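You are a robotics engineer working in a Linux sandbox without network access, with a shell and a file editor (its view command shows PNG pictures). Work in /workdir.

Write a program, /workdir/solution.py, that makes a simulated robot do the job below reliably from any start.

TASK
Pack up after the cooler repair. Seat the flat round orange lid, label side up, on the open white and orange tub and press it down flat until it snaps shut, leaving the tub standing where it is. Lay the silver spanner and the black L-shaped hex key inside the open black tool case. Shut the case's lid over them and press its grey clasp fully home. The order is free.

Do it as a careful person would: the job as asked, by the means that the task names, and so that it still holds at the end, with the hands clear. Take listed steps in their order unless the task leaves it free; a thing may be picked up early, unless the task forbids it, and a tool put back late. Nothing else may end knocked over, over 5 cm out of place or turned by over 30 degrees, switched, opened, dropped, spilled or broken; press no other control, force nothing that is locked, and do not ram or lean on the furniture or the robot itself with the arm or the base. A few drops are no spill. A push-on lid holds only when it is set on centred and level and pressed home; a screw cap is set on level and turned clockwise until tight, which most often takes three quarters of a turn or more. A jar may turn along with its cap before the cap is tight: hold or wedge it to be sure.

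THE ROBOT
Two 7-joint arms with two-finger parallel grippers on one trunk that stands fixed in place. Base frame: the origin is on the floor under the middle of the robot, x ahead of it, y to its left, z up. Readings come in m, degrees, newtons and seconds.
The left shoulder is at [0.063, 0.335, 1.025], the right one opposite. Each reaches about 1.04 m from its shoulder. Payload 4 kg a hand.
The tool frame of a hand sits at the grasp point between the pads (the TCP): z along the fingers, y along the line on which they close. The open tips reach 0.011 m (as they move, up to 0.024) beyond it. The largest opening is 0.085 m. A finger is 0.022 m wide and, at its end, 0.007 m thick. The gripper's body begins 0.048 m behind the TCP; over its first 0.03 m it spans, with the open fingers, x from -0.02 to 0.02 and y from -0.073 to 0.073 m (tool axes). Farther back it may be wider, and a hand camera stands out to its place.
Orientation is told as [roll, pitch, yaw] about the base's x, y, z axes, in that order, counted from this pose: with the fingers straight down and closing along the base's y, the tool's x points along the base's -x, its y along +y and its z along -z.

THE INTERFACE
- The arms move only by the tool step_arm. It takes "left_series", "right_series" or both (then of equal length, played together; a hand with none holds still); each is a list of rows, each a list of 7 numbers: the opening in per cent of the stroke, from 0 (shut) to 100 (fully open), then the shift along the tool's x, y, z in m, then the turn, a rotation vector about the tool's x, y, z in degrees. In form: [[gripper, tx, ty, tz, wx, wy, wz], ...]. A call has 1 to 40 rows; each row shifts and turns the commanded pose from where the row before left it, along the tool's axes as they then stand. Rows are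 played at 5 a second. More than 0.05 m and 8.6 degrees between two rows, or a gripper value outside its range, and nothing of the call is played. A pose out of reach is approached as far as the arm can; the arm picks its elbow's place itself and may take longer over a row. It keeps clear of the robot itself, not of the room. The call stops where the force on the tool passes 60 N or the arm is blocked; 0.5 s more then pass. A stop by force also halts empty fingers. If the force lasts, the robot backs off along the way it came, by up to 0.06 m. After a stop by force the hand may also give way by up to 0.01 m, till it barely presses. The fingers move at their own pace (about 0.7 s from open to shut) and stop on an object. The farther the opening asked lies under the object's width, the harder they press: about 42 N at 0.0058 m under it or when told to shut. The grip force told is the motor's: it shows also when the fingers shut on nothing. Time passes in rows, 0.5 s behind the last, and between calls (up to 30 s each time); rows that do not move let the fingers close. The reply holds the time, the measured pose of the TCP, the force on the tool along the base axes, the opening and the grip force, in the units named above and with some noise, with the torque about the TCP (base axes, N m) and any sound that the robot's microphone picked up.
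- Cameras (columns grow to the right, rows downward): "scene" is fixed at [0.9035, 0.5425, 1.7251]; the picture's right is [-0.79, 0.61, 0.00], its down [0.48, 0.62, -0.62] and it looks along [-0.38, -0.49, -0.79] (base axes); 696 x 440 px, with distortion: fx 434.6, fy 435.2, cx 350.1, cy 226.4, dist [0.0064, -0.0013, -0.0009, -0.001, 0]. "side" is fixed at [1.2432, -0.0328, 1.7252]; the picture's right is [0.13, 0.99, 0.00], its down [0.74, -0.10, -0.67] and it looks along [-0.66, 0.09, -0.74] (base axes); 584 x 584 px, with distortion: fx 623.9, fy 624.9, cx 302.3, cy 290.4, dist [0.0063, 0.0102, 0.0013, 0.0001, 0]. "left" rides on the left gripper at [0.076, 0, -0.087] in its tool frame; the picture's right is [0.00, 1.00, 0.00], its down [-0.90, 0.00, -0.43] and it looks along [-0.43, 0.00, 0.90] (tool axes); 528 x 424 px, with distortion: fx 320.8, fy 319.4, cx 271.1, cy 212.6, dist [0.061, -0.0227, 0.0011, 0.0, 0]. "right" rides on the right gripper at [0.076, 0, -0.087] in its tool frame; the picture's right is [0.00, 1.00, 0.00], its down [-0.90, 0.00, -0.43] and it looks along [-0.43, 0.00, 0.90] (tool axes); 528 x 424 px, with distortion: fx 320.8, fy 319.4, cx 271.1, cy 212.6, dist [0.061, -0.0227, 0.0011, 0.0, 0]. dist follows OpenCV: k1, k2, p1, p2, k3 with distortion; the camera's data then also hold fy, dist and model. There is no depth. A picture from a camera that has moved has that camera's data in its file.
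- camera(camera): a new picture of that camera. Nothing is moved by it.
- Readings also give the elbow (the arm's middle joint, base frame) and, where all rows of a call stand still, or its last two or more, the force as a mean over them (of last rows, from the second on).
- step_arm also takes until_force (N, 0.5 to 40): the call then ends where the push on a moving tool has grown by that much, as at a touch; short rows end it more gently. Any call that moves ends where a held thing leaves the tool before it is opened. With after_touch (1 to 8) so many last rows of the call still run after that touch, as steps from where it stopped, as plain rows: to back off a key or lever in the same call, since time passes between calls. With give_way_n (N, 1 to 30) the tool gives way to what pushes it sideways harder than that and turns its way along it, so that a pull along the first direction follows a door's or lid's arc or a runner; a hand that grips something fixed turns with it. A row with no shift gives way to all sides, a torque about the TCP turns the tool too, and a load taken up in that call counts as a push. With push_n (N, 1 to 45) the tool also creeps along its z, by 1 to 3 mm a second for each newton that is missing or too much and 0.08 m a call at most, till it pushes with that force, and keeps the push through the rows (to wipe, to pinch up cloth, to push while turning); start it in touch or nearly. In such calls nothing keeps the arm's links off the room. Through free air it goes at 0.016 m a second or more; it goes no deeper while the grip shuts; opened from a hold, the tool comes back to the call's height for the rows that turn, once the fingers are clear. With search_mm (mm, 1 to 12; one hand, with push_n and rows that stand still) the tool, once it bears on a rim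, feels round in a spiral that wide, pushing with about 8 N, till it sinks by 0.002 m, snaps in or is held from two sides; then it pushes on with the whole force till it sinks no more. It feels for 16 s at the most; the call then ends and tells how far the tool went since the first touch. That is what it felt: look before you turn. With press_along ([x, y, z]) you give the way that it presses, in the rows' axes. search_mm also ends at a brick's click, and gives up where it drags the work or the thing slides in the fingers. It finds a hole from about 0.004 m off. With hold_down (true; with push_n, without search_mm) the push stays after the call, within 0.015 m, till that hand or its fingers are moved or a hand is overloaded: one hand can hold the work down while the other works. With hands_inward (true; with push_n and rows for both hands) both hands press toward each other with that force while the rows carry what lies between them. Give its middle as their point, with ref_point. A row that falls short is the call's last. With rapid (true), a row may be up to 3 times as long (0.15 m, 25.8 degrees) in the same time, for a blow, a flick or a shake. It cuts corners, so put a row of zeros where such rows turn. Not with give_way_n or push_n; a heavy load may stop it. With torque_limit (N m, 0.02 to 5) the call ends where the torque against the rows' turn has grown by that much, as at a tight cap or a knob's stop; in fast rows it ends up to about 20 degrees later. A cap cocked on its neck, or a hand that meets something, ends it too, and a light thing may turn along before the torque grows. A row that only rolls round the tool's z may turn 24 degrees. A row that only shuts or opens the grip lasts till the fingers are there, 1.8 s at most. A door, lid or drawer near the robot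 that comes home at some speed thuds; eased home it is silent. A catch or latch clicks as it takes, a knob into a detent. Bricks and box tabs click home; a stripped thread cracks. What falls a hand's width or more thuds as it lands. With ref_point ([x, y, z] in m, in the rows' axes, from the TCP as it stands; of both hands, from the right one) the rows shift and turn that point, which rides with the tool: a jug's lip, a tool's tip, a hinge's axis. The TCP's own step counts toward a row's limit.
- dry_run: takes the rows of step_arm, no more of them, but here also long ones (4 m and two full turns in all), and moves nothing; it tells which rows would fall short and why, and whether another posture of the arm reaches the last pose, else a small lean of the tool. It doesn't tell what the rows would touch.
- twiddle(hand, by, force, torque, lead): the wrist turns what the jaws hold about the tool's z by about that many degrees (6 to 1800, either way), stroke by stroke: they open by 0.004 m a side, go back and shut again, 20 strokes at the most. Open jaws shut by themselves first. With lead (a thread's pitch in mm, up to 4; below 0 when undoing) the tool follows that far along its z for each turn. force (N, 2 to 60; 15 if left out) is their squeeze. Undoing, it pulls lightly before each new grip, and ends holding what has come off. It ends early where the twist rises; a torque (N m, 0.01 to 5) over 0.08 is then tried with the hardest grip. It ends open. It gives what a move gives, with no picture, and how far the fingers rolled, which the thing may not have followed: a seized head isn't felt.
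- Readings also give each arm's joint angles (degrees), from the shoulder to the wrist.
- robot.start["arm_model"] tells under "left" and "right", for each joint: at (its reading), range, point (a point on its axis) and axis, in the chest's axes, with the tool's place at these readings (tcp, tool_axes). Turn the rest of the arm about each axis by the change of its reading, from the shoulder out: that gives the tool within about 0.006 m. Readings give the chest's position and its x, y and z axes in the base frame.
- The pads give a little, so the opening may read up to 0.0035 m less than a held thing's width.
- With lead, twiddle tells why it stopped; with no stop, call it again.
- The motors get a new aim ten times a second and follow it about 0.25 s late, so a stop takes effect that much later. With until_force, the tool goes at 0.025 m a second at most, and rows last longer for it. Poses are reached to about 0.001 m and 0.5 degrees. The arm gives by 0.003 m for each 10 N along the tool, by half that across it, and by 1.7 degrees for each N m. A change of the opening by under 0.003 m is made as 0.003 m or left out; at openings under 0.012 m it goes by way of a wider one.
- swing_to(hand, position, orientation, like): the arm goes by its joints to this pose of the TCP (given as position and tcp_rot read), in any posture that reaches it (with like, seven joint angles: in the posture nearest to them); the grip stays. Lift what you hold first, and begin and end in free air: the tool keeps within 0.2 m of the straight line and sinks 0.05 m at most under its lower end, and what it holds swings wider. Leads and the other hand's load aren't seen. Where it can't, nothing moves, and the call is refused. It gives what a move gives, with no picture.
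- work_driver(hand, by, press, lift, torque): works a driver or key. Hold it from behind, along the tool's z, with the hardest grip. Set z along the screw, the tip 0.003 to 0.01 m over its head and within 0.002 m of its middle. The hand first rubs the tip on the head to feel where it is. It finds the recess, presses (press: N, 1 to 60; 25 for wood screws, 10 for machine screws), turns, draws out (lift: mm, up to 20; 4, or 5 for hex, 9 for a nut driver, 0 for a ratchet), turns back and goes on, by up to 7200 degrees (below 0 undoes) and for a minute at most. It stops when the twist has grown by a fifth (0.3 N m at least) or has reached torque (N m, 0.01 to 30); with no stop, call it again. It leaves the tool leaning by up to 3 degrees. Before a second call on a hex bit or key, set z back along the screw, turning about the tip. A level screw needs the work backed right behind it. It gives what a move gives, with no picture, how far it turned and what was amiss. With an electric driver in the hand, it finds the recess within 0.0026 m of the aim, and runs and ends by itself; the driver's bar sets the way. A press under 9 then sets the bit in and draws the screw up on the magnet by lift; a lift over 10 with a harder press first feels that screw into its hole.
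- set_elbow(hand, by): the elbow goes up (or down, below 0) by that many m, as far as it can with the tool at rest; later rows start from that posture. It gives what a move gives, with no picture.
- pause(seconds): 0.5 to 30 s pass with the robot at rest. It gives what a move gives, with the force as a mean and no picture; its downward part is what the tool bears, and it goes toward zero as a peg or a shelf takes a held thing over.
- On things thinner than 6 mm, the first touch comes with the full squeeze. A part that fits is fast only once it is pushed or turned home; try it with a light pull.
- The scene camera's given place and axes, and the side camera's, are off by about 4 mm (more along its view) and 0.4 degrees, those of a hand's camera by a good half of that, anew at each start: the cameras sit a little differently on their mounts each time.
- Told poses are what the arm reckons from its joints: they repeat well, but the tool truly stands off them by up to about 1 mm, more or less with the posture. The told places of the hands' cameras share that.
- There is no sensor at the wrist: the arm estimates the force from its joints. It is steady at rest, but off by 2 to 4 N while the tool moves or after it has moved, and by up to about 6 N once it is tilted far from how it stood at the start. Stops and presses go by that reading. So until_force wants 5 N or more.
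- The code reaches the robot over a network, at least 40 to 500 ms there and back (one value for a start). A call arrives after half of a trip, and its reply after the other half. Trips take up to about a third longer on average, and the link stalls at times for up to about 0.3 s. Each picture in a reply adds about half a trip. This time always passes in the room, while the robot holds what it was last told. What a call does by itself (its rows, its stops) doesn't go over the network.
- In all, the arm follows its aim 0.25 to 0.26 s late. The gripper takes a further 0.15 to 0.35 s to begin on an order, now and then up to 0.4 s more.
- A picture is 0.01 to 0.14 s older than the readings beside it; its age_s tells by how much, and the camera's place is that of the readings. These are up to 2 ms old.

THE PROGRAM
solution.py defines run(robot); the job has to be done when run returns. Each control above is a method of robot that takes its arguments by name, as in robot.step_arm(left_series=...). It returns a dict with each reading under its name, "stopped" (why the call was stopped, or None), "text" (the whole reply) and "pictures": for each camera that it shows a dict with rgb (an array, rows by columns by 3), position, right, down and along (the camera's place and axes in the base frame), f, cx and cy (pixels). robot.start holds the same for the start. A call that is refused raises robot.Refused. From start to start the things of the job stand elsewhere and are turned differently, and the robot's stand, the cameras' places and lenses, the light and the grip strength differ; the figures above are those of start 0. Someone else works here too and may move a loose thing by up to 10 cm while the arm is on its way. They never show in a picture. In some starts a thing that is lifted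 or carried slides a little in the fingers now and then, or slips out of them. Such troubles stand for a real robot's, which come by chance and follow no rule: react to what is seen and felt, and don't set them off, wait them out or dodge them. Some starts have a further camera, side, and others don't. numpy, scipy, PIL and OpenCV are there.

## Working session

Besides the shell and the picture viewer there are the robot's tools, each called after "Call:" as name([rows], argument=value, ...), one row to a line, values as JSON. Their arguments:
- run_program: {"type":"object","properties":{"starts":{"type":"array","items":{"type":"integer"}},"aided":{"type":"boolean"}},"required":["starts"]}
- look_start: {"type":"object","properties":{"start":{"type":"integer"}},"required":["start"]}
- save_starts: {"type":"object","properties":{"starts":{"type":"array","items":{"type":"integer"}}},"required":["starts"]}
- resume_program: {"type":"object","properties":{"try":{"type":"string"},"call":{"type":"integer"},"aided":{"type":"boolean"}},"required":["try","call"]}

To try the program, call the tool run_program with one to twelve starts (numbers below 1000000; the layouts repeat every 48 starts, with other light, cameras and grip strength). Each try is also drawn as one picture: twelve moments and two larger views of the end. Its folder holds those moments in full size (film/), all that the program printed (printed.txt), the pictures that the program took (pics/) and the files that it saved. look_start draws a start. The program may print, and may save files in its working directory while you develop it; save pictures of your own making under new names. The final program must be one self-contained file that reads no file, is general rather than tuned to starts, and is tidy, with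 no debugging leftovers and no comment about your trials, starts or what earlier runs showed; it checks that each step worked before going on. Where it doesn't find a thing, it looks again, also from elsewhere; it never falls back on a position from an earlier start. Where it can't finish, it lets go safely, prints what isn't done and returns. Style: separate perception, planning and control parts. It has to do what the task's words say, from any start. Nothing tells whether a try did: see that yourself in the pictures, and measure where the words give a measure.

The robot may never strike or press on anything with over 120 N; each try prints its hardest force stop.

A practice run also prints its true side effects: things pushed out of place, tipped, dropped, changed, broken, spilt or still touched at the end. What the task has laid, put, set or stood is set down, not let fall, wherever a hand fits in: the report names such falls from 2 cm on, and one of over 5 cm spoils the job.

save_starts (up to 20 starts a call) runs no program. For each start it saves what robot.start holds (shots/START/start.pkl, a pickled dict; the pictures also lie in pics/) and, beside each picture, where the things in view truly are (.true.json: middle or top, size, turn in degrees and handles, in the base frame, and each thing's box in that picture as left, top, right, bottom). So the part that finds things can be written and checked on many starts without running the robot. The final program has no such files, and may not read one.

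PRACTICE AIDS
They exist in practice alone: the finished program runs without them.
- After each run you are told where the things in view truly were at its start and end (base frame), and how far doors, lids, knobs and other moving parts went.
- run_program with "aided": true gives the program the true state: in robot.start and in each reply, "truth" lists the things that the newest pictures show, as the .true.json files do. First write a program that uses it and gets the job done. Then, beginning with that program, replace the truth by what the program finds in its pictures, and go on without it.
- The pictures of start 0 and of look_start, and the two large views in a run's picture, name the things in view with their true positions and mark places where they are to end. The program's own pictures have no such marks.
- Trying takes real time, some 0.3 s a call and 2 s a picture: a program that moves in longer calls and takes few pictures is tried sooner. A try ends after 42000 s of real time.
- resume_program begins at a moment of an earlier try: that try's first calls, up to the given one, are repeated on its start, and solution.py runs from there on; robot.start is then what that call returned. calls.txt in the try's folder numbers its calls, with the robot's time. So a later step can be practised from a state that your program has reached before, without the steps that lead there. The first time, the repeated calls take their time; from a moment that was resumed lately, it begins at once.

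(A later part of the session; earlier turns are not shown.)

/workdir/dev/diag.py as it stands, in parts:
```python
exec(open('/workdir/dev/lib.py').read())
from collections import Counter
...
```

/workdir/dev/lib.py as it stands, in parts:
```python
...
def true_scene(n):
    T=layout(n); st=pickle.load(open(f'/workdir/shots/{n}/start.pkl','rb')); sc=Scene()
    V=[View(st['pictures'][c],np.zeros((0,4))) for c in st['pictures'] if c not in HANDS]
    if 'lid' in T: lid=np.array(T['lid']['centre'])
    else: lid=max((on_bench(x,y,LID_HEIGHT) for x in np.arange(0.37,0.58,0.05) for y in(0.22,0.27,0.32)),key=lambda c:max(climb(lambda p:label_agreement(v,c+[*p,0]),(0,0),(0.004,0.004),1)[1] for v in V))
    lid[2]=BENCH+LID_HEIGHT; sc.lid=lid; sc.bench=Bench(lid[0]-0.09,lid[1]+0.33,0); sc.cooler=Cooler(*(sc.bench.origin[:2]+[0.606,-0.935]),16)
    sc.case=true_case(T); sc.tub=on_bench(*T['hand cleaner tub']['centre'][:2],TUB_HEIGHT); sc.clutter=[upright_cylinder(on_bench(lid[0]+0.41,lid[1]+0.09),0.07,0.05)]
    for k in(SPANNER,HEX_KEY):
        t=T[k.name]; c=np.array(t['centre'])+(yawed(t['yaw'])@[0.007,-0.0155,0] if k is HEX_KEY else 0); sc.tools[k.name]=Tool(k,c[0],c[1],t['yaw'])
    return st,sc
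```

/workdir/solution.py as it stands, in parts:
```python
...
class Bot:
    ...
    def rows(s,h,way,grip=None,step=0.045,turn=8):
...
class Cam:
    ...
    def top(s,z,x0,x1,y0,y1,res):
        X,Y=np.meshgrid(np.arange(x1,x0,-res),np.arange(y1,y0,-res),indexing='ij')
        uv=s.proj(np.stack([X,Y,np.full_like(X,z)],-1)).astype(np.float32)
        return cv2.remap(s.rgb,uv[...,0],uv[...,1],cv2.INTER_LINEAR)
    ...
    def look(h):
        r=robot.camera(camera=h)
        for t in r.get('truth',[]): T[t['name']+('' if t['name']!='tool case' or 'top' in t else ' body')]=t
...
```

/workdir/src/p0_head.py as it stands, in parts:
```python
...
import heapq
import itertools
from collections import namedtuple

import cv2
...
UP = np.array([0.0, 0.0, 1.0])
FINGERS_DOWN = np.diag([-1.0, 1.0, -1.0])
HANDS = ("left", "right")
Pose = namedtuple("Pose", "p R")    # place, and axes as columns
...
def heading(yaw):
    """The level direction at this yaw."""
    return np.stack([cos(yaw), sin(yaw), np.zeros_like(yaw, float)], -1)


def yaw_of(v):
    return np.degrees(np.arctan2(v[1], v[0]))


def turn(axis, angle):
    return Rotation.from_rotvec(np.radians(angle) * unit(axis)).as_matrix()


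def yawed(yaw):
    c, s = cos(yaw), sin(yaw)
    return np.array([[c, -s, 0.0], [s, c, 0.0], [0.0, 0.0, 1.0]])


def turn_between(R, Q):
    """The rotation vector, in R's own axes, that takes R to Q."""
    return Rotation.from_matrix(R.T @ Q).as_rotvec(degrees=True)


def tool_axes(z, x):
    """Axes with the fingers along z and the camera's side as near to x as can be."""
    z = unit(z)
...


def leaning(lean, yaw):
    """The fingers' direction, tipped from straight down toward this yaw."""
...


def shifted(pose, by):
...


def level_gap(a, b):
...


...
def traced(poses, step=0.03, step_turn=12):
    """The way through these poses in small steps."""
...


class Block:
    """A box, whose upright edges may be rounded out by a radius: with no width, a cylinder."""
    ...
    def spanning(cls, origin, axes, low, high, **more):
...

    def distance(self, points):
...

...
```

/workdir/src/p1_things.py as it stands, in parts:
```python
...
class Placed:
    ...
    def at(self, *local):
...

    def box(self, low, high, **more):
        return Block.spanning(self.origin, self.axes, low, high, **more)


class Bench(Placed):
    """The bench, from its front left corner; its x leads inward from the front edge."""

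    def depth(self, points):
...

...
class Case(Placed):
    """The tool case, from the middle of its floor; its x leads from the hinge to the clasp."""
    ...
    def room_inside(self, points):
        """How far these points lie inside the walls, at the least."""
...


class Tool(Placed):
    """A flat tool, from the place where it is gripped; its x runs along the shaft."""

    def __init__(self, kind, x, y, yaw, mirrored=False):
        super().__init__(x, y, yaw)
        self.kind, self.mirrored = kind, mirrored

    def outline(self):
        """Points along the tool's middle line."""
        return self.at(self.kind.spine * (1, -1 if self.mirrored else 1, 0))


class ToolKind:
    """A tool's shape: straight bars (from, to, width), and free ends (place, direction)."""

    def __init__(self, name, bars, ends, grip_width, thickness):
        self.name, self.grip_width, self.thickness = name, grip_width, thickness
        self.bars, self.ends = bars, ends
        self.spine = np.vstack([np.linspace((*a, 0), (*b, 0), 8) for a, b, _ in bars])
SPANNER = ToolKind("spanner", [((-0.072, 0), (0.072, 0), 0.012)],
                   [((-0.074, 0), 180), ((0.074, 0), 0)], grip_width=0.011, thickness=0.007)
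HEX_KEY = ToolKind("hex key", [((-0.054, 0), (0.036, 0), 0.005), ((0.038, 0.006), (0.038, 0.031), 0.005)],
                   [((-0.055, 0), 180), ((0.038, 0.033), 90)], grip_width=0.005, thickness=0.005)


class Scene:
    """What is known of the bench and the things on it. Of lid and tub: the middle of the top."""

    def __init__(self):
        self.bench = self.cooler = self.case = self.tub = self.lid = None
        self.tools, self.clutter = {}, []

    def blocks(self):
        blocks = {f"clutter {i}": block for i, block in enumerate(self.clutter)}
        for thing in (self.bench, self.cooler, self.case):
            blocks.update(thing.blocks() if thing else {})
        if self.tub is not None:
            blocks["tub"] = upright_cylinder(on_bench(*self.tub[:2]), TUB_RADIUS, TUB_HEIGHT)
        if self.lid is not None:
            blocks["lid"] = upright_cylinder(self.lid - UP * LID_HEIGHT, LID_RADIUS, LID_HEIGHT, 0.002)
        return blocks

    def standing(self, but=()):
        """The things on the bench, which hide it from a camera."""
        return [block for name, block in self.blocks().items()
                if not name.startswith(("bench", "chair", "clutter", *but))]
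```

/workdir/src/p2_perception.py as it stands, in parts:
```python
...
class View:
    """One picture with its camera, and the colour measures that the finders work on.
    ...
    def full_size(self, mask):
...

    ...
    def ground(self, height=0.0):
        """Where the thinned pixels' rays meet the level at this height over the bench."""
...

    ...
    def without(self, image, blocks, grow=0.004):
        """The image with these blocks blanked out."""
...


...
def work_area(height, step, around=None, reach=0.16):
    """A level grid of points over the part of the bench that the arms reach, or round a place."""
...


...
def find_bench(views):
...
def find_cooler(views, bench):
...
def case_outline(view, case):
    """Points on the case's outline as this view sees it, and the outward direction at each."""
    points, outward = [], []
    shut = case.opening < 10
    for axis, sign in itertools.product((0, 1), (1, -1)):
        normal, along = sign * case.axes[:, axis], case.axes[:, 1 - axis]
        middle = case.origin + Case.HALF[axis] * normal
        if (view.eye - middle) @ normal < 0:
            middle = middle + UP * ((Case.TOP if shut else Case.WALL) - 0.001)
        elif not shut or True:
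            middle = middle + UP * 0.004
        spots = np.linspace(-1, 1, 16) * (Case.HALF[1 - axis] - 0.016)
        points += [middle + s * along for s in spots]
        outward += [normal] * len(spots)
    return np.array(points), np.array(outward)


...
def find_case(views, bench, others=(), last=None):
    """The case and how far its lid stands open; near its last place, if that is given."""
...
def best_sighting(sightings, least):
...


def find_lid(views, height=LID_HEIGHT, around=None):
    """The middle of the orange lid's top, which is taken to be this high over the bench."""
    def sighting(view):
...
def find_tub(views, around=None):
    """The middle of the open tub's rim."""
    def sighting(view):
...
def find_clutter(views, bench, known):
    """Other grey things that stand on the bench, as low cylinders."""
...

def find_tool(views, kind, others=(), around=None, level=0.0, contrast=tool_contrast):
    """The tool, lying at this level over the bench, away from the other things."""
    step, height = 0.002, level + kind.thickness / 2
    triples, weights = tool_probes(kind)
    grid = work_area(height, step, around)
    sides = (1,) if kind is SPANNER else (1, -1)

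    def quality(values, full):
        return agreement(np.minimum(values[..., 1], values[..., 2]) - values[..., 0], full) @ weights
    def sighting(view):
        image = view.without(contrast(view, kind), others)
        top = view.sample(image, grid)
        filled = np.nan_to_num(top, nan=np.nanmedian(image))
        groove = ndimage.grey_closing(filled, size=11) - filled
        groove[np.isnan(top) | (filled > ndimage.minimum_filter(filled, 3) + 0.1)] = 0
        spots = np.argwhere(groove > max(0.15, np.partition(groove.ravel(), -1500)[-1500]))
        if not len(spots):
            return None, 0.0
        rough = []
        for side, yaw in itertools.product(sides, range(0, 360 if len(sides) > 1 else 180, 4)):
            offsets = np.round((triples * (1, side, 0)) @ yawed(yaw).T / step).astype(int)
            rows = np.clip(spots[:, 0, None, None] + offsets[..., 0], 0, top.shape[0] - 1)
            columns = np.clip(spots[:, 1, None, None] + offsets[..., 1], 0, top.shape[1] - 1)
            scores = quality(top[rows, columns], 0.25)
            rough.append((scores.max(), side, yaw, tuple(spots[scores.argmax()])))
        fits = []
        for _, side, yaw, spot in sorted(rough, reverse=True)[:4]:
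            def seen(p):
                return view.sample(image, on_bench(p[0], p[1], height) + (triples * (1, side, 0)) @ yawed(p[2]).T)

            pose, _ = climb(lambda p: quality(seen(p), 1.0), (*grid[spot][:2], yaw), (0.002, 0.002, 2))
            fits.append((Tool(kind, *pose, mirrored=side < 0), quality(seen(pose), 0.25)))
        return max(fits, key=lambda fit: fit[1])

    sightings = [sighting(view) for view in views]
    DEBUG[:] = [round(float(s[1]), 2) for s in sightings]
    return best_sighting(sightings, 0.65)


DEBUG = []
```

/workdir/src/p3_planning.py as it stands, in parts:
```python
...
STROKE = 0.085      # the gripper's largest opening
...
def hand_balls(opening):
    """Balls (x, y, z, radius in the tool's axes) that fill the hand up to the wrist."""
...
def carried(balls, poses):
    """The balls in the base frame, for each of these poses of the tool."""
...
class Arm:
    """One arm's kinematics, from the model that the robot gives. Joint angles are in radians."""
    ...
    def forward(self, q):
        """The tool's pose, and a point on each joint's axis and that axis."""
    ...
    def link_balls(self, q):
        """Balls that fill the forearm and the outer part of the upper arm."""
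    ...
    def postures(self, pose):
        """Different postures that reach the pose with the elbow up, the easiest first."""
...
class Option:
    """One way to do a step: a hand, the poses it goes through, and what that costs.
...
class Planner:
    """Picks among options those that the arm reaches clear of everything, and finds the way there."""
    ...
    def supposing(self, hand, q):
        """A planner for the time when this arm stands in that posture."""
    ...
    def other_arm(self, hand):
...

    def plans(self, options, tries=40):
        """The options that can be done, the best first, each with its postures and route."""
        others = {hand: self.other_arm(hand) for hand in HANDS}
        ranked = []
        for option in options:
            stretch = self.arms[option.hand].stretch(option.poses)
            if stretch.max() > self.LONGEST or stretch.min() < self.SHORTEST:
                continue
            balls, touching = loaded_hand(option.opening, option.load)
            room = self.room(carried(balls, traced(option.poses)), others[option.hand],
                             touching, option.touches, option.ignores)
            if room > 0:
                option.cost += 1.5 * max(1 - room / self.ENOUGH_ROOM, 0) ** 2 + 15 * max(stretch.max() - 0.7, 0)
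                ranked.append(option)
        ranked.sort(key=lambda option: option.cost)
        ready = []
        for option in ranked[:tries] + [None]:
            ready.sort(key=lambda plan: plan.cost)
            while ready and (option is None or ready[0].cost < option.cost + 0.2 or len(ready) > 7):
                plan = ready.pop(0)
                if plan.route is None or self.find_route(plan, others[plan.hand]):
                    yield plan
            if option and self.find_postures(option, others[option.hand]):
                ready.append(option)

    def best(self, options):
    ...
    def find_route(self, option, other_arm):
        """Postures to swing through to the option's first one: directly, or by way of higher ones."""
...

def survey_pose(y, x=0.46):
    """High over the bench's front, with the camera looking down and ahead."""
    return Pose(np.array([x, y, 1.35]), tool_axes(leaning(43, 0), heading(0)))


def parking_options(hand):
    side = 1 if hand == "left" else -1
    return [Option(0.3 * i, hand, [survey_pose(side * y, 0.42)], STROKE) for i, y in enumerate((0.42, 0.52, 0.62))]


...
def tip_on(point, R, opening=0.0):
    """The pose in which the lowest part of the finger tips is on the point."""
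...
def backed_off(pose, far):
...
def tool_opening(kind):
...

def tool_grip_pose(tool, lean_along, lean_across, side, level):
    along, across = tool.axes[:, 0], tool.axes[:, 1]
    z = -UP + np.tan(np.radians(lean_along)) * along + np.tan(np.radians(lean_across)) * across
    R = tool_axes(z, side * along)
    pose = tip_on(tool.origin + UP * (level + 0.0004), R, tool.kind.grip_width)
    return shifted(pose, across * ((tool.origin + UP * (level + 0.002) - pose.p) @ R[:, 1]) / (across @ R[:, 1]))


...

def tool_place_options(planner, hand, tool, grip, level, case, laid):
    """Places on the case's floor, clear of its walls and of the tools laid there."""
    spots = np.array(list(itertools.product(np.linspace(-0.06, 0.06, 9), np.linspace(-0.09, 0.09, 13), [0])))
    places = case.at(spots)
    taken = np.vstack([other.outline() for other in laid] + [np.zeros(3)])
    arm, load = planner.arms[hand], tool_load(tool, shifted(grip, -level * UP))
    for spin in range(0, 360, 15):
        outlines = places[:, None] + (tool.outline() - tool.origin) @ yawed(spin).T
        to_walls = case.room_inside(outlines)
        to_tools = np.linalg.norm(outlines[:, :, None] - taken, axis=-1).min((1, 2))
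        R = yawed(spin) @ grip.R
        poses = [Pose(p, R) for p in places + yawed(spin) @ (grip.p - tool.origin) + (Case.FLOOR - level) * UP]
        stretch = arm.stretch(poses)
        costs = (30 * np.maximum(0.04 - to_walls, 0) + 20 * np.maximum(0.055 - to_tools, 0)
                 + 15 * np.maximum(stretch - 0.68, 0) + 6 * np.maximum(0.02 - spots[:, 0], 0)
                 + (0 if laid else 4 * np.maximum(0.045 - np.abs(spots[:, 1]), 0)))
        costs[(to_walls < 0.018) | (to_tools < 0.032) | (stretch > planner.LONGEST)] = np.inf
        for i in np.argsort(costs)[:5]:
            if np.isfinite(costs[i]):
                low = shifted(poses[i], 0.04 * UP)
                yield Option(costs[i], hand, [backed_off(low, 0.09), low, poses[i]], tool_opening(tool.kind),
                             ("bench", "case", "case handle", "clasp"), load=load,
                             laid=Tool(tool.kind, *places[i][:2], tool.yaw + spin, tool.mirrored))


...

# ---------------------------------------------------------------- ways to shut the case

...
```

```bash
cd /workdir; python3 - <<'EOF'
import re
p='src/p0_head.py'; s=open(p).read()
s=s.replace("import itertools\n","import itertools\nimport re\n")
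s=s.replace('''def turn(axis, angle):''','''def wrapped(angle, period=360):
    return (angle + period / 2) % period - period / 2


def turn(axis, angle):''')
open(p,'w').write(s)

p='src/p1_things.py'; s=open(p).read()
s=s.replace('''    def box(self, low, high, **more):
        return Block.spanning(self.origin, self.axes, low, high, **more)
''','''    def box(self, low, high, **more):
        return Block.spanning(self.origin, self.axes, low, high, **more)

    def moved_from(self, before):
        """How far it has moved, with a turn counted at a tenth of a metre from its middle."""
        return level_gap(self.origin, before.origin) + 0.1 * np.radians(abs(wrapped(self.yaw - before.yaw)))
''')
s=s.replace('''        return self.at(self.kind.spine * (1, -1 if self.mirrored else 1, 0))
''','''        return self.at(self.kind.spine * (1, -1 if self.mirrored else 1, 0))

    def put(self, origin, spin):
        return Tool(self.kind, *origin[:2], self.yaw + spin, self.mirrored)

    def riding(self, before, after):
        """Where it lies once the thing that it lies in has moved."""
        return self.put(after.at((self.origin - before.origin) @ before.axes), after.yaw - before.yaw)
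''')
s=s.replace('''        self.tools, self.clutter = {}, []

''','''        self.tools, self.stowed, self.clutter = {}, {}, []

    def move_case(self, case):
        self.stowed = {kind: tool.riding(self.case, case) for kind, tool in self.stowed.items()}
        self.case = case

''')
s=s.replace('''    """What is known of the bench and the things on it. Of lid and tub: the middle of the top."""''','''    """What is known of the bench and the things on it. Of lid and tub: the middle of the top.

    tools holds those that lie on the bench, stowed those that lie in the case, by their kind.
    """''')
open(p,'w').write(s)

p='src/p2_perception.py'; s=open(p).read()
s=s.replace("        elif not shut or True:\n","        else:\n")
s=s.replace('''    sightings = [sighting(view) for view in views]
    DEBUG[:] = [round(float(s[1]), 2) for s in sightings]
    return best_sighting(sightings, 0.65)


DEBUG = []
''','''    return best_sighting(map(sighting, views), 0.65)


''')
s=s.replace('''def find_tool(views, kind, others=(), around=None, level=0.0, contrast=tool_contrast):''','''def find_tool(views, kind, bench, others=(), around=None, level=0.0, contrast=tool_contrast):''')
s=s.replace('''        image = view.without(contrast(view, kind), others)
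''','''        image = view.without(contrast(view, kind), others)
        image[~view.full_size(bench.holds(view.ground()))] = np.nan
''')
open(p,'w').write(s)

p='src/p3_planning.py'; s=open(p).read()
s=s.replace('''def survey_pose(y, x=0.46):
    """High over the bench's front, with the camera looking down and ahead."""
    return Pose(np.array([x, y, 1.35]), tool_axes(leaning(43, 0), heading(0)))


def parking_options(hand):
    side = 1 if hand == "left" else -1
    return [Option(0.3 * i, hand, [survey_pose(side * y, 0.42)], STROKE) for i, y in enumerate((0.42, 0.52, 0.62))]
''','''def survey_pose(y):
    """High over the bench's front, with the camera looking down and ahead."""
    return Pose(np.array([0.44, y, 1.35]), tool_axes(leaning(43, 0), heading(0)))


def parking_options(hand):
    """Out of the other arm's way, with a view of this side of the bench."""
    ys = (0.36, 0.46, 0.58) if hand == "left" else (-0.38, -0.48, -0.6)
    return [Option(i, hand, [survey_pose(y)], STROKE) for i, y in enumerate(ys)]
''')
a=s.index("def tool_place_options"); b=s.index("# ---------------------------------------------------------------- ways to shut the case")
s=s[:a]+'''def tool_place_options(planner, hand, tool, grip, places, rise, costs_of):
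    """Ways to lay the gripped tool flat on one of the places, which lie higher by rise than it did."""
    load = tool_load(tool, grip)
    for spin in range(0, 360, 15):
        R = yawed(spin) @ grip.R
        poses = [Pose(p, R) for p in places + yawed(spin) @ (grip.p - tool.origin) + rise * UP]
        stretch = planner.arms[hand].stretch(poses)
        outlines = places[:, None] + (tool.outline() - tool.origin) @ yawed(spin).T
        costs = costs_of(outlines, tool.yaw + spin) + 15 * np.maximum(stretch - 0.68, 0)
        costs[stretch > planner.LONGEST] = np.inf
        for i in np.argsort(costs)[:5]:
            if np.isfinite(costs[i]):
                low = shifted(poses[i], 0.04 * UP)
                yield Option(costs[i], hand, [backed_off(low, 0.09), low, poses[i]], tool_opening(tool.kind),
                             ("bench", "case", "case handle", "clasp"), load=load, laid=tool.put(places[i], spin))


def room_between(outlines, tools):
    """How far each outline is from the nearest of these tools."""
    taken = np.vstack([tool.outline() for tool in tools] + [np.zeros(3)])
    return np.linalg.norm(outlines[:, :, None] - taken, axis=-1).min((1, 2))


def stowing_options(planner, scene, hand, tool, grip):
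    """Places on the case's floor, clear of its walls and of the tool that lies there."""
    case, stowed = scene.case, scene.stowed.values()
    spots = np.array(list(itertools.product(np.linspace(-0.06, 0.06, 9), np.linspace(-0.09, 0.09, 13), [0])))

    def costs_of(outlines, _):
        to_walls, to_tools = case.room_inside(outlines), room_between(outlines, stowed)
        costs = (30 * np.maximum(0.04 - to_walls, 0) + 20 * np.maximum(0.055 - to_tools, 0)
                 + 6 * np.maximum(0.02 - spots[:, 0], 0)
                 + (0 if stowed else 4 * np.maximum(0.045 - np.abs(spots[:, 1]), 0)))
        return np.where((to_walls < 0.018) | (to_tools < 0.032), np.inf, costs)

    return tool_place_options(planner, hand, tool, grip, case.at(spots), Case.FLOOR - tool.level, costs_of)


def relay_options(planner, scene, hand, tool, grip):
    """Free places on the bench from which the hand nearer to the case can take the tool."""
    shoulder = min((arm.shoulder for arm in planner.arms.values()), key=lambda p: level_gap(p, scene.case.origin))
    places = work_area(0.0, 0.03).reshape(-1, 3)
    places = places[np.linalg.norm((places - shoulder)[:, :2], axis=1) < 0.66]
    away = (places - shoulder)[:, :2]
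    others = [other for kind, other in scene.tools.items() if kind is not tool.kind]

    def costs_of(outlines, yaw):
        rooms = [block.distance(outlines).min(1) for block in scene.standing() + scene.clutter]
        room = np.min([*rooms, room_between(outlines, others), scene.bench.depth(outlines).min(1)], axis=0)
        costs = (20 * np.maximum(0.06 - room, 0) + 5 * np.maximum(np.linalg.norm(away, axis=1) - 0.52, 0)
                 + np.abs(wrapped(yaw - yaw_of(away.T), 180)) / 90)
        return np.where(room < 0.03, np.inf, costs)

    return tool_place_options(planner, hand, tool, grip, places, -tool.level, costs_of)


def plan_tool_transfer(planner, scene, tool, placing):
    """A grip on the tool with which it can also be laid down in one of placing's ways."""
    def places(option):
        return placing(planner, scene, option.hand, tool, option.poses[1])

    def reaches_places(option):
        return planner.within_reach(option) and next(places(option), None) is not None

    found = []
    for grip in itertools.islice(planner.plans(filter(reaches_places, tool_grip_options(tool))), 16):
        if found and (len(found) > 3 or grip.cost + 0.6 > min(found)[0]):
            break
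        place = planner.supposing(grip.hand, grip.postures[-1]).best(places(grip))
        if place:
            found.append((grip.cost + place.cost, len(found), grip))
    return min(found)[2] if found else None


RAKE_OPENING = 0.04


def raking_options(planner, scene, tool):
    """The open finger tips come down behind the tool and draw it sideways toward the arm."""
    others = [other for kind, other in scene.tools.items() if kind is not tool.kind]
    for hand, far, lean in itertools.product(HANDS, (0.09, 0.06, 0.035), (20, 30, 40, 48)):
        outward = tool.axes[:, 1] * np.sign(tool.axes[:, 1] @ (tool.origin - planner.arms[hand].shoulder))
        there = tool.put(tool.origin - far * outward, 0).outline()
        rooms = [block.distance(there).min() for block in scene.standing()]
        if min(*rooms, room_between(there[None], others)[0], scene.bench.depth(there).min()) > 0.025:
            R = tool_axes(leaning(lean, yaw_of(outward)), outward)
            behind = tool.kind.grip_width / 2 + 0.012
            down, drawn = (tip_on(tool.origin + x * outward + 0.001 * UP, R, RAKE_OPENING) for x in (behind, -far))
            above = shifted(down, 0.02 * UP)
            off = shifted(drawn, 0.012 * outward + 0.015 * UP)
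            yield Option(lean / 50 + 15 * (0.09 - far), hand,
                         [backed_off(above, 0.1), above, down, drawn, off, backed_off(off, 0.1)],
                         RAKE_OPENING, ("bench",))


'''+s[b:]
a=s.index("def tool_grip_pose"); b=s.index("def tool_place_options")
s=s[:a]+'''def tool_grip_pose(tool, lean_along, lean_across, side):
    along, across = tool.axes[:, 0], tool.axes[:, 1]
    z = -UP + np.tan(np.radians(lean_along)) * along + np.tan(np.radians(lean_across)) * across
    R, foot = tool_axes(z, side * along), tool.origin + UP * tool.level
    pose = tip_on(foot + 0.0004 * UP, R, tool.kind.grip_width)
    return shifted(pose, across * ((foot + 0.002 * UP - pose.p) @ R[:, 1]) / (across @ R[:, 1]))


def tool_grip_options(tool):
    touches = ("bench", "case") if tool.level else ("bench",)
    for hand, along, across, side in itertools.product(
            HANDS, (0, -10, 10, -19, 19, -27, 27), (0, -5, 5), (1, -1)):
        grip = tool_grip_pose(tool, along, across, side)
        hover = backed_off(grip, 0.11)
        yield Option(abs(along) / 40 + (across / 7) ** 2, hand, [hover, grip, shifted(grip, 0.03 * UP), hover],
                     tool_opening(tool.kind), touches, leans=(along, across, side))


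def tool_load(tool, grip):
    """Balls for the held tool, in the hand's axes."""
    centres = (tool.outline() + UP * (tool.level + 0.003) - grip.p) @ grip.R
    return np.column_stack([centres, np.full(len(centres), 0.011)])


'''+s[b:]
s=s.replace('''            stretch = self.arms[option.hand].stretch(option.poses)
            if stretch.max() > self.LONGEST or stretch.min() < self.SHORTEST:
                continue
            balls''','''            stretch = self.arms[option.hand].stretch(option.poses)
            balls''').replace('''        for option in options:
            stretch''','''        for option in filter(self.within_reach, options):
            stretch''')
s=s.replace('''    def plans(self, options, tries=40):''','''    def within_reach(self, option):
        stretch = self.arms[option.hand].stretch(option.poses)
        return self.SHORTEST < stretch.min() and stretch.max() < self.LONGEST

    def plans(self, options, tries=40):''')
open(p,'w').write(s)

p='src/p1_things.py'; s=open(p).read()
s=s.replace('''    """A flat tool, from the place where it is gripped; its x runs along the shaft."""

    def __init__(self, kind, x, y, yaw, mirrored=False):
        super().__init__(x, y, yaw)
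        self.kind, self.mirrored = kind, mirrored
''','''    """A flat tool, from the place where it is gripped; its x runs along the shaft."""

    def __init__(self, kind, x, y, yaw, mirrored=False, level=0.0):
        super().__init__(x, y, yaw)
        self.kind, self.mirrored = kind, mirrored
        self.level = level      # of what it lies on, over the bench
''')
open(p,'w').write(s)
p='src/p2_perception.py'; s=open(p).read()
s=s.replace("Tool(kind, *pose, mirrored=side < 0)","Tool(kind, *pose, side < 0, level)")
open(p,'w').write(s)
p='dev/lib.py'; s=open(p).read()
s=s.replace("sc.tools[k.name]=","sc.tools[k]=")
open(p,'w').write(s)
EOF
cat > src/p4_control.py <<'EOF'


# ================================================================ control

class Setback(Exception):
    """A step did not go as planned. It may be tried again after a new look."""


def needed(thing, lack):
    if thing is None:
        raise Setback(lack)
    return thing


class Body:
    """The robot's arms, grippers and cameras, with the last readings and each hand's aim."""
    FAST, BRISK, SLOW, CREEPING = 0.035, 0.018, 0.008, 0.003    # metres a row

    def __init__(self, robot):
        self.robot, self.readings, self.sounds = robot, robot.start, []
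        self.arms = {hand: Arm(robot.start, hand) for hand in HANDS}
        self.aims = {hand: self.pose(hand) for hand in HANDS}
        self.openings = dict.fromkeys(HANDS, STROKE)
        self.fixed_cameras = [name for name in robot.start["pictures"] if name not in HANDS]

    def pose(self, hand):
        turned = Rotation.from_euler("xyz", self.readings[hand + "_tcp_rot"], degrees=True)
        return Pose(np.array(self.readings[hand + "_position"]), turned.as_matrix() @ FINGERS_DOWN)

    def posture(self, hand):
        return np.radians(self.readings[hand + "_joint angles"])

    def width(self, hand):
        return self.readings[hand + "_grip_width"]

    def force(self, hand):
        return np.array(self.readings[hand + "_wrist_force"])

    def is_at(self, hand, goal, slack=0.004):
        pose = self.pose(hand)
        return np.linalg.norm(goal.p - pose.p) < slack and np.linalg.norm(turn_between(pose.R, goal.R)) < 500 * slack

    def view(self, camera):
        balls = [carried(hand_balls(self.width(hand)), [self.pose(hand)])[0] for hand in HANDS]
        balls += [self.arms[hand].link_balls(self.posture(hand)) for hand in HANDS]
        return View(self.robot.camera(camera=camera)["pictures"][camera], np.vstack(balls))

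    def note(self, reply):
        self.readings = reply
        self.sounds += re.findall(r"heard: (\w+)", reply["text"])

    def play(self, hand, rows, **how):
        """Plays rows of shifts and turns, and tells whether they ran to their end."""
        grip = 100 * self.openings[hand] / STROKE
        for first in range(0, len(rows), 40):
            series = [[float(x) for x in (grip, *row)] for row in rows[first:first + 40]]
            self.note(self.robot.step_arm(**{hand + "_series": series}, **how))
            if self.readings["stopped"]:
                self.aims[hand] = self.pose(hand)
                return False
        return True

    def follow(self, hand, poses, pace, **how):
        """Goes through the poses, and tells whether nothing stopped the hand."""
        way = traced([self.aims[hand], *poses], pace, min(8.0, 300 * pace))
        self.aims[hand] = poses[-1]
        return self.play(hand, [[*(b.p - a.p) @ a.R, *turn_between(a.R, b.R)] for a, b in zip(way, way[1:])], **how)

    def move(self, hand, poses, pace=FAST):
        """A move through free air, which has to arrive."""
        for slack in (0.002, 0.005):
            if not self.follow(hand, poses, pace):
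                raise Setback(f"the {hand} hand was stopped: {self.readings['stopped']}")
            if self.is_at(hand, poses[-1], slack):
                return
            self.aims[hand], poses, pace = self.pose(hand), poses[-1:], self.SLOW
        raise Setback(f"the {hand} hand fell short")

    def feel(self, hand, goal, force=6):
        """Goes gently toward the goal, and tells whether it touched something on the way."""
        return not self.follow(hand, [goal], self.CREEPING, until_force=force)

    def press(self, hand, direction, force, rows=6, **how):
        along = (direction @ self.pose(hand).R).tolist()
        self.play(hand, [[0] * 6] * rows, push_n=force, press_along=along, **how)
        self.aims[hand] = self.pose(hand)

    def grip(self, hand, opening):
        if opening != self.openings[hand]:
            self.openings[hand] = opening
            self.play(hand, [[0] * 6] * 2)

    def wait(self, seconds):
        self.note(self.robot.pause(seconds=seconds))

    def swing(self, hand, goal, like):
        orientation = Rotation.from_matrix(goal.R @ FINGERS_DOWN).as_euler("xyz", degrees=True)
        try:
            self.note(self.robot.swing_to(hand=hand, position=goal.p.tolist(), orientation=orientation.tolist(),
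                                          like=np.degrees(like).tolist()))
        except self.robot.Refused as refusal:
            raise Setback(f"a swing of the {hand} arm was refused: {refusal}") from None
        if self.readings["stopped"]:
            self.aims[hand] = self.pose(hand)
            raise Setback(f"the {hand} arm was stopped: {self.readings['stopped']}")
        self.aims[hand] = goal

    def travel(self, plan):
        """Goes to the plan's first pose by the plan's route."""
        hand, goal = plan.hand, plan.poses[0]
        if plan.load is None:
            self.grip(hand, STROKE)
        if plan.route is None:
            self.move(hand, [goal], self.FAST if plan.load is None else self.BRISK)
        else:
            for q in plan.route[:-1]:
                self.swing(hand, self.arms[hand].forward(q)[0], q)
            self.swing(hand, goal, plan.route[-1])


class Station:
    """The robot at the bench: it looks, keeps the scene up to date, and takes its hands to places."""

    def __init__(self, robot):
        self.body, self.scene = Body(robot), Scene()

    def planner(self):
        return Planner(self.body.arms, self.scene, {hand: self.body.posture(hand) for hand in HANDS})

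    def go(self, plan):
        """Takes the hand to the plan's start, in a posture from which it can carry the plan out."""
        body, hand = self.body, plan.hand
        body.travel(plan)
        if not body.arms[hand].follow(body.posture(hand), traced(plan.poses)):
            planner = self.planner()
            if not planner.find_route(plan, planner.other_arm(hand)):
                raise Setback(f"no way into a fit posture for the {hand} arm")
            body.travel(plan)
        return plan

    def go_by(self, options, purpose):
        return self.go(needed(self.planner().best(options), f"no way to {purpose}"))

    def park(self, *hands):
        for hand in hands:
            options = parking_options(hand)
            if not self.body.is_at(hand, options[0].poses[0], 0.01):
                self.go_by(options, f"draw the {hand} arm back")

    def survey(self):
        """Looks over the whole bench, from both sides and from the middle."""
        self.park("right", "left")
        views = [self.body.view(hand) for hand in HANDS]
        self.go_by([Option(0, "left", [survey_pose(0.0)], STROKE)], "look over the bench")
        views.append(self.body.view("left"))
        self.park("left")
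        scene = self.scene
        scene.bench = needed(find_bench(views) or scene.bench, "the bench is not seen")
        scene.cooler = find_cooler(views, scene.bench)
        self.take_in(views)
        scene.clutter = find_clutter(views, scene.bench, scene.standing())

    def glance(self):
        """Looks over the bench from where the hands are parked."""
        self.park("right", "left")
        self.take_in([self.body.view(hand) for hand in HANDS])

    def take_in(self, views):
        scene = self.scene
        case = find_case(views, scene.bench, scene.standing(but=("case", "clasp", "tub", "lid")), scene.case)
        if case:
            scene.move_case(case)
        scene.tub, scene.lid = find_tub(views), find_lid(views)
        tools = [find_tool(views, kind, scene.bench, scene.standing()) for kind in TOOLS if kind not in scene.stowed]
        scene.tools = {tool.kind: tool for tool in tools if tool}

    def check_case(self, hand):
        """Measures the case anew with this hand's camera, and tells how far off it was."""
        scene, before = self.scene, self.scene.case
        case = find_case([self.body.view(hand)], scene.bench, scene.standing(but=("case", "clasp")), before)
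        scene.move_case(needed(case, "the case is not where it was"))
        return case.moved_from(before)


# ---------------------------------------------------------------- the tools

def holds(body, hand, width):
    return width - 0.0042 < body.width(hand) < width + 0.004


def pick_tool(station, tool, plan):
    """Takes the tool up, and gives it as it lay and the pose in which it was gripped."""
    body, scene, hand = station.body, station.scene, plan.hand
    station.go(plan)
    seen = needed(find_tool([body.view(hand)], tool.kind, scene.bench, scene.standing(), tool.origin),
                  f"the {tool.kind.name} is not where it was")
    if tool.kind is SPANNER:
        seen = seen.put(seen.origin, tool.yaw + wrapped(seen.yaw - tool.yaw, 180) - seen.yaw)
    if seen.moved_from(tool) > 0.02:
        raise Setback(f"the {tool.kind.name} has moved")
    grip = tool_grip_pose(seen, *plan.leans)
    body.grip(hand, plan.opening)
    body.move(hand, [backed_off(grip, 0.02)], body.BRISK)
    if body.feel(hand, grip, 8) and not body.is_at(hand, grip, 0.002):
        raise Setback(f"the fingers met something over the {tool.kind.name}")
    body.grip(hand, 0)
    body.move(hand, [shifted(grip, 0.03 * UP)], body.SLOW)
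    if not holds(body, hand, tool.kind.grip_width):
        raise Setback(f"the {tool.kind.name} is not in the fingers")
    body.move(hand, [backed_off(grip, 0.11)], body.BRISK)
    return seen, grip


def lay_tool(body, plan, kind):
    hand, (hover, low, down) = plan.hand, plan.poses
    body.move(hand, [low, shifted(down, 0.015 * UP)], body.BRISK)
    if not holds(body, hand, kind.grip_width):
        raise Setback(f"the {kind.name} has slipped out")
    if body.feel(hand, down, 8) and not body.is_at(hand, down, 0.004):
        raise Setback(f"the {kind.name} met something on its way down")
    body.grip(hand, plan.opening)
    body.move(hand, [low, hover], body.BRISK)


def rake_tool(station, tool):
    body = station.body
    plan = station.go_by(raking_options(station.planner(), station.scene, tool), f"reach the {tool.kind.name}")
    hand, (_, above, down, drawn, *away) = plan.hand, plan.poses
    body.grip(hand, plan.opening)
    body.move(hand, [above], body.BRISK)
    body.feel(hand, down)
    body.follow(hand, [drawn], body.SLOW, until_force=12)
    body.move(hand, away, body.BRISK)


def stow_tool(station, kind):
    """Lays the tool in the case, or else brings it to where that can be done; tells whether it is in."""
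    body, scene, planner = station.body, station.scene, station.planner()
    tool = needed(scene.tools.get(kind), f"the {kind.name} is not seen")
    for placing in (stowing_options, relay_options):
        plan = plan_tool_transfer(planner, scene, tool, placing)
        if plan:
            break
    else:
        rake_tool(station, tool)
        return False
    hand = plan.hand
    tool, grip = pick_tool(station, tool, plan)
    for _ in range(3):
        place = station.go_by(placing(station.planner(), scene, hand, tool, grip), f"lay the {kind.name} down")
        if placing is relay_options or station.check_case(hand) < 0.012:
            break
    lay_tool(body, place, kind)
    if placing is relay_options:
        return False
    scene.stowed[kind] = place.laid
    body.grip(hand, STROKE)
    body.view(hand)
    return True
EOF
cat >> src/p1_things.py <<'EOF'
EOF
python3 - <<'EOF'
p='/workdir/src/p1_things.py'; s=open(p).read()
s=s.replace('''grip_width=0.005, thickness=0.005)
''','''grip_width=0.005, thickness=0.005)
TOOLS = (SPANNER, HEX_KEY)
''')
open(p,'w').write(s)
EOF
cat > dev/trace.py <<'EOF'


# ---- development tracing
import json as _json, pickle as _pickle, time as _time, traceback as _tb, sys as _sys
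_log=open('trace.txt','w'); _views=[]; _T={}; _n=[0]
def _where():
    return '<'.join([f.name for f in _tb.extract_stack()[:-2] if f.name not in('play','follow','run','<module>','attempt','_run')][::-1][:3])
def _brief(reply):
    o=''
    for t in reply.get('truth',[]):
        k=t['name']+(' body' if t['name']=='tool case' and 'top' not in t else ''); v=[t.get(x) for x in('centre','yaw','tilt','now') if x in t]
        if k not in _T or str(_T[k][0])!=str(v): o+=f' | {k[-9:]} {v}'.replace(', ',' ')
        _T[k]=(v,t)
    return o
_note=Body.note
def _traced_note(self,reply):
    old=self.readings; _note(self,reply); _n[0]+=1
    h=max(HANDS,key=lambda h:np.abs(np.subtract(reply[h+'_joint angles'],old[h+'_joint angles'])).sum()+1000*abs(reply[h+'_grip_width']-old[h+'_grip_width']))
    print(_n[0],f"{reply['clock']:.0f}",_where(),h[0],reply[h+'_position'],'F',reply[h+'_wrist_force'],'w',reply[h+'_grip_width'],(reply['stopped'] or '')[:70],re.findall(r'heard: .*',reply['text']) or '',_brief(reply),file=_log,flush=True)
Body.note=_traced_note
_vinit=View.__init__
def _traced_view(self,camera):
    real=self.robot; got=[]
    class Spy:
        def camera(s,**k): got.append(real.camera(**k)); return got[0]
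    def init(v,picture,balls): _vinit(v,picture,balls); got.append(balls)
    self.robot=Spy(); View.__init__=init
    try: v=_view(self,camera)
    finally: self.robot=real; View.__init__=_vinit
    _n[0]+=1; print(_n[0],'VIEW',len(_views),camera,_where(),_brief(got[0]),file=_log,flush=True)
    _views.append(dict(call=_n[0],camera=camera,where=_where(),balls=got[1],truth={k:x[1] for k,x in _T.items()},seen=[t['name'] for t in got[0].get('truth',[])])); _pickle.dump(_views,open('views.pkl','wb'))
    return v
_view=Body.view; Body.view=_traced_view
def _show(x):
    if isinstance(x,Placed): return f"{x.origin[:2].round(4)} {wrapped(x.yaw):.1f} {getattr(x,'opening','')}"
    if isinstance(x,Option): return f"{x.hand} {x.cost:.2f} "+str({k:np.round(v,2).tolist() for k,v in vars(x).items() if k in('leans','lean','side','back','tip')})
    return str(np.round(x,4)) if isinstance(x,np.ndarray) else str(x)[:80]
def _spy(name):
    f=globals()[name]
    def g(*a,**k):
        t=_time.process_time(); r=f(*a,**k); print('     ',name,_show(r),f'{_time.process_time()-t:.1f}s',file=_log,flush=True); return r
    globals()[name]=g
for _f in [n for n in list(globals()) if n.startswith(('find_','plan_')) and n not in('find_border','find_circle')]: _spy(_f)
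EOF
cat > dev/j1.py <<'EOF'


def run(robot):
    st=Station(robot); st.survey()
    for kind in TOOLS:
        for i in range(4):
            try:
                ok=stow_tool(st,kind); print(kind.name,ok)
            except Setback as e:
                ok=False; print(kind.name,'setback',e)
                for h in HANDS:
                    if st.body.pose(h).p[2]<1.0: st.body.move(h,[shifted(st.body.pose(h),0.08*UP)])
            st.glance()
            if ok: break
EOF
cat > mk.sh <<'EOF'
#!/bin/bash
cd /workdir; cat src/p*.py "$@" > solution.py; python3 -m pyflakes solution.py 2>/dev/null | head; python3 -c "import ast;ast.parse(open('solution.py').read())"
EOF
chmod +x mk.sh; ./mk.sh dev/j1.py dev/trace.py; python3 -c "exec(open('/workdir/solution.py').read())"; rm -f trace.txt
```

```text
(no output)
```

Call:
run_program(starts=[0,7], aided=true)

```text
start 0: the program ran to its end; ended at 141 s after 70 calls; force stops 0; side effects: none; picture: runs/016_start0/film.png
truly, at the start (base frame, m): hand cleaner tub middle [0.891, 0.255, 0.925], turned 29.0 degrees; spanner middle [0.73, -0.285, 0.883], turned 25.0 degrees; tool case top [0.646, 0.104, 0.884], turned -73.0 degrees; hex key middle [0.575, -0.242, 0.882], turned -22.0 degrees; tool case lid middle [0.615, 0.206, 1.01], turned to 92.1 degrees (shut 0.0, open 105.0); tool case clasp middle [0.68, -0.009, 0.889], turned to 75.0 degrees (shut 0.0, open 75.0); lid middle [0.57, 0.32, 0.885], turned -90.0 degrees
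truly, at the end (base frame, m): hand cleaner tub middle [0.891, 0.255, 0.925], turned 29.0 degrees; spanner middle [0.664, 0.095, 0.887], turned 45.0 degrees; tool case top [0.646, 0.104, 0.884], turned -73.0 degrees; hex key middle [0.584, 0.095, 0.886], turned 54.0 degrees; tool case lid middle [0.615, 0.206, 1.01], turned to 92.2 degrees (shut 0.0, open 105.0); tool case clasp middle [0.68, -0.009, 0.889], turned to 75.0 degrees (shut 0.0, open 75.0)
truly, parts that move: tool case lid turns from 0 (shut) to 105 (open) degrees: 92.1 at the start, 92.1 to 92.2 on the way, 92.2 at the end; tool case clasp turns from 0 (shut) to 75 (open) degrees: 75 at the start, 75 to 75 on the way, 75 at the end; cooler latch turns from 0 (shut) to 90 (open) degrees: -0 at the start, -0 to -0 on the way, -0 at the end; cooler lid turns from 0 (shut) to 100 (open) degrees: -0 at the start, -0 to -0 on the way, -0 at the end; plain end carrying handle turns from 0 (shut) to 168 (open) degrees: -0 at the start, -0 to -0 on the way, -0 at the end
spanner setback the right hand was stopped: stopped in row 19 (right hand): the held thing left the tool; the commanded pose is now the measured one
spanner True
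hex key setback the right hand was stopped: stopped in row 3 (right hand): the held thing left the tool; the commanded pose is now the measured one
hex key True

start 7: the program ran to its end; ended at 128 s after 56 calls; force stops 0; side effects: none; picture: runs/016_start7/film.png
truly, at the start (base frame, m): hand cleaner tub middle [0.665, 0.276, 0.925], turned -98.0 degrees; spanner middle [0.789, -0.264, 0.883], turned 117.0 degrees; tool case top [0.671, 0.002, 0.884], turned 155.0 degrees; hex key middle [0.59, -0.281, 0.882], turned 71.0 degrees; tool case lid middle [0.768, -0.043, 1.01], turned to 92.1 degrees (shut 0.0, open 105.0); tool case clasp middle [0.564, 0.051, 0.889], turned to 75.0 degrees (shut 0.0, open 75.0); lid middle [0.52, 0.27, 0.885], turned -90.0 degrees
truly, at the end (base frame, m): hand cleaner tub middle [0.665, 0.276, 0.925], turned -98.0 degrees; spanner middle [0.649, -0.004, 0.887], turned -139.0 degrees; tool case top [0.671, 0.002, 0.884], turned 155.0 degrees; hex key middle [0.627, 0.06, 0.886], turned 41.0 degrees; tool case lid middle [0.768, -0.043, 1.01], turned to 92.2 degrees (shut 0.0, open 105.0); tool case clasp middle [0.564, 0.051, 0.889], turned to 75.0 degrees (shut 0.0, open 75.0)
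truly, parts that move: tool case lid turns from 0 (shut) to 105 (open) degrees: 92.1 at the start, 92.1 to 92.2 on the way, 92.2 at the end; tool case clasp turns from 0 (shut) to 75 (open) degrees: 75 at the start, 75 to 75 on the way, 75 at the end; cooler latch turns from 0 (shut) to 90 (open) degrees: -0 at the start, -0 to -0 on the way, -0 at the end; cooler lid turns from 0 (shut) to 100 (open) degrees: -0 at the start, -0 to -0 on the way, -0 at the end; plain end carrying handle turns from 0 (shut) to 168 (open) degrees: -0 at the start, -0 to -0 on the way, -0 at the end
spanner False
spanner True
hex key True
```

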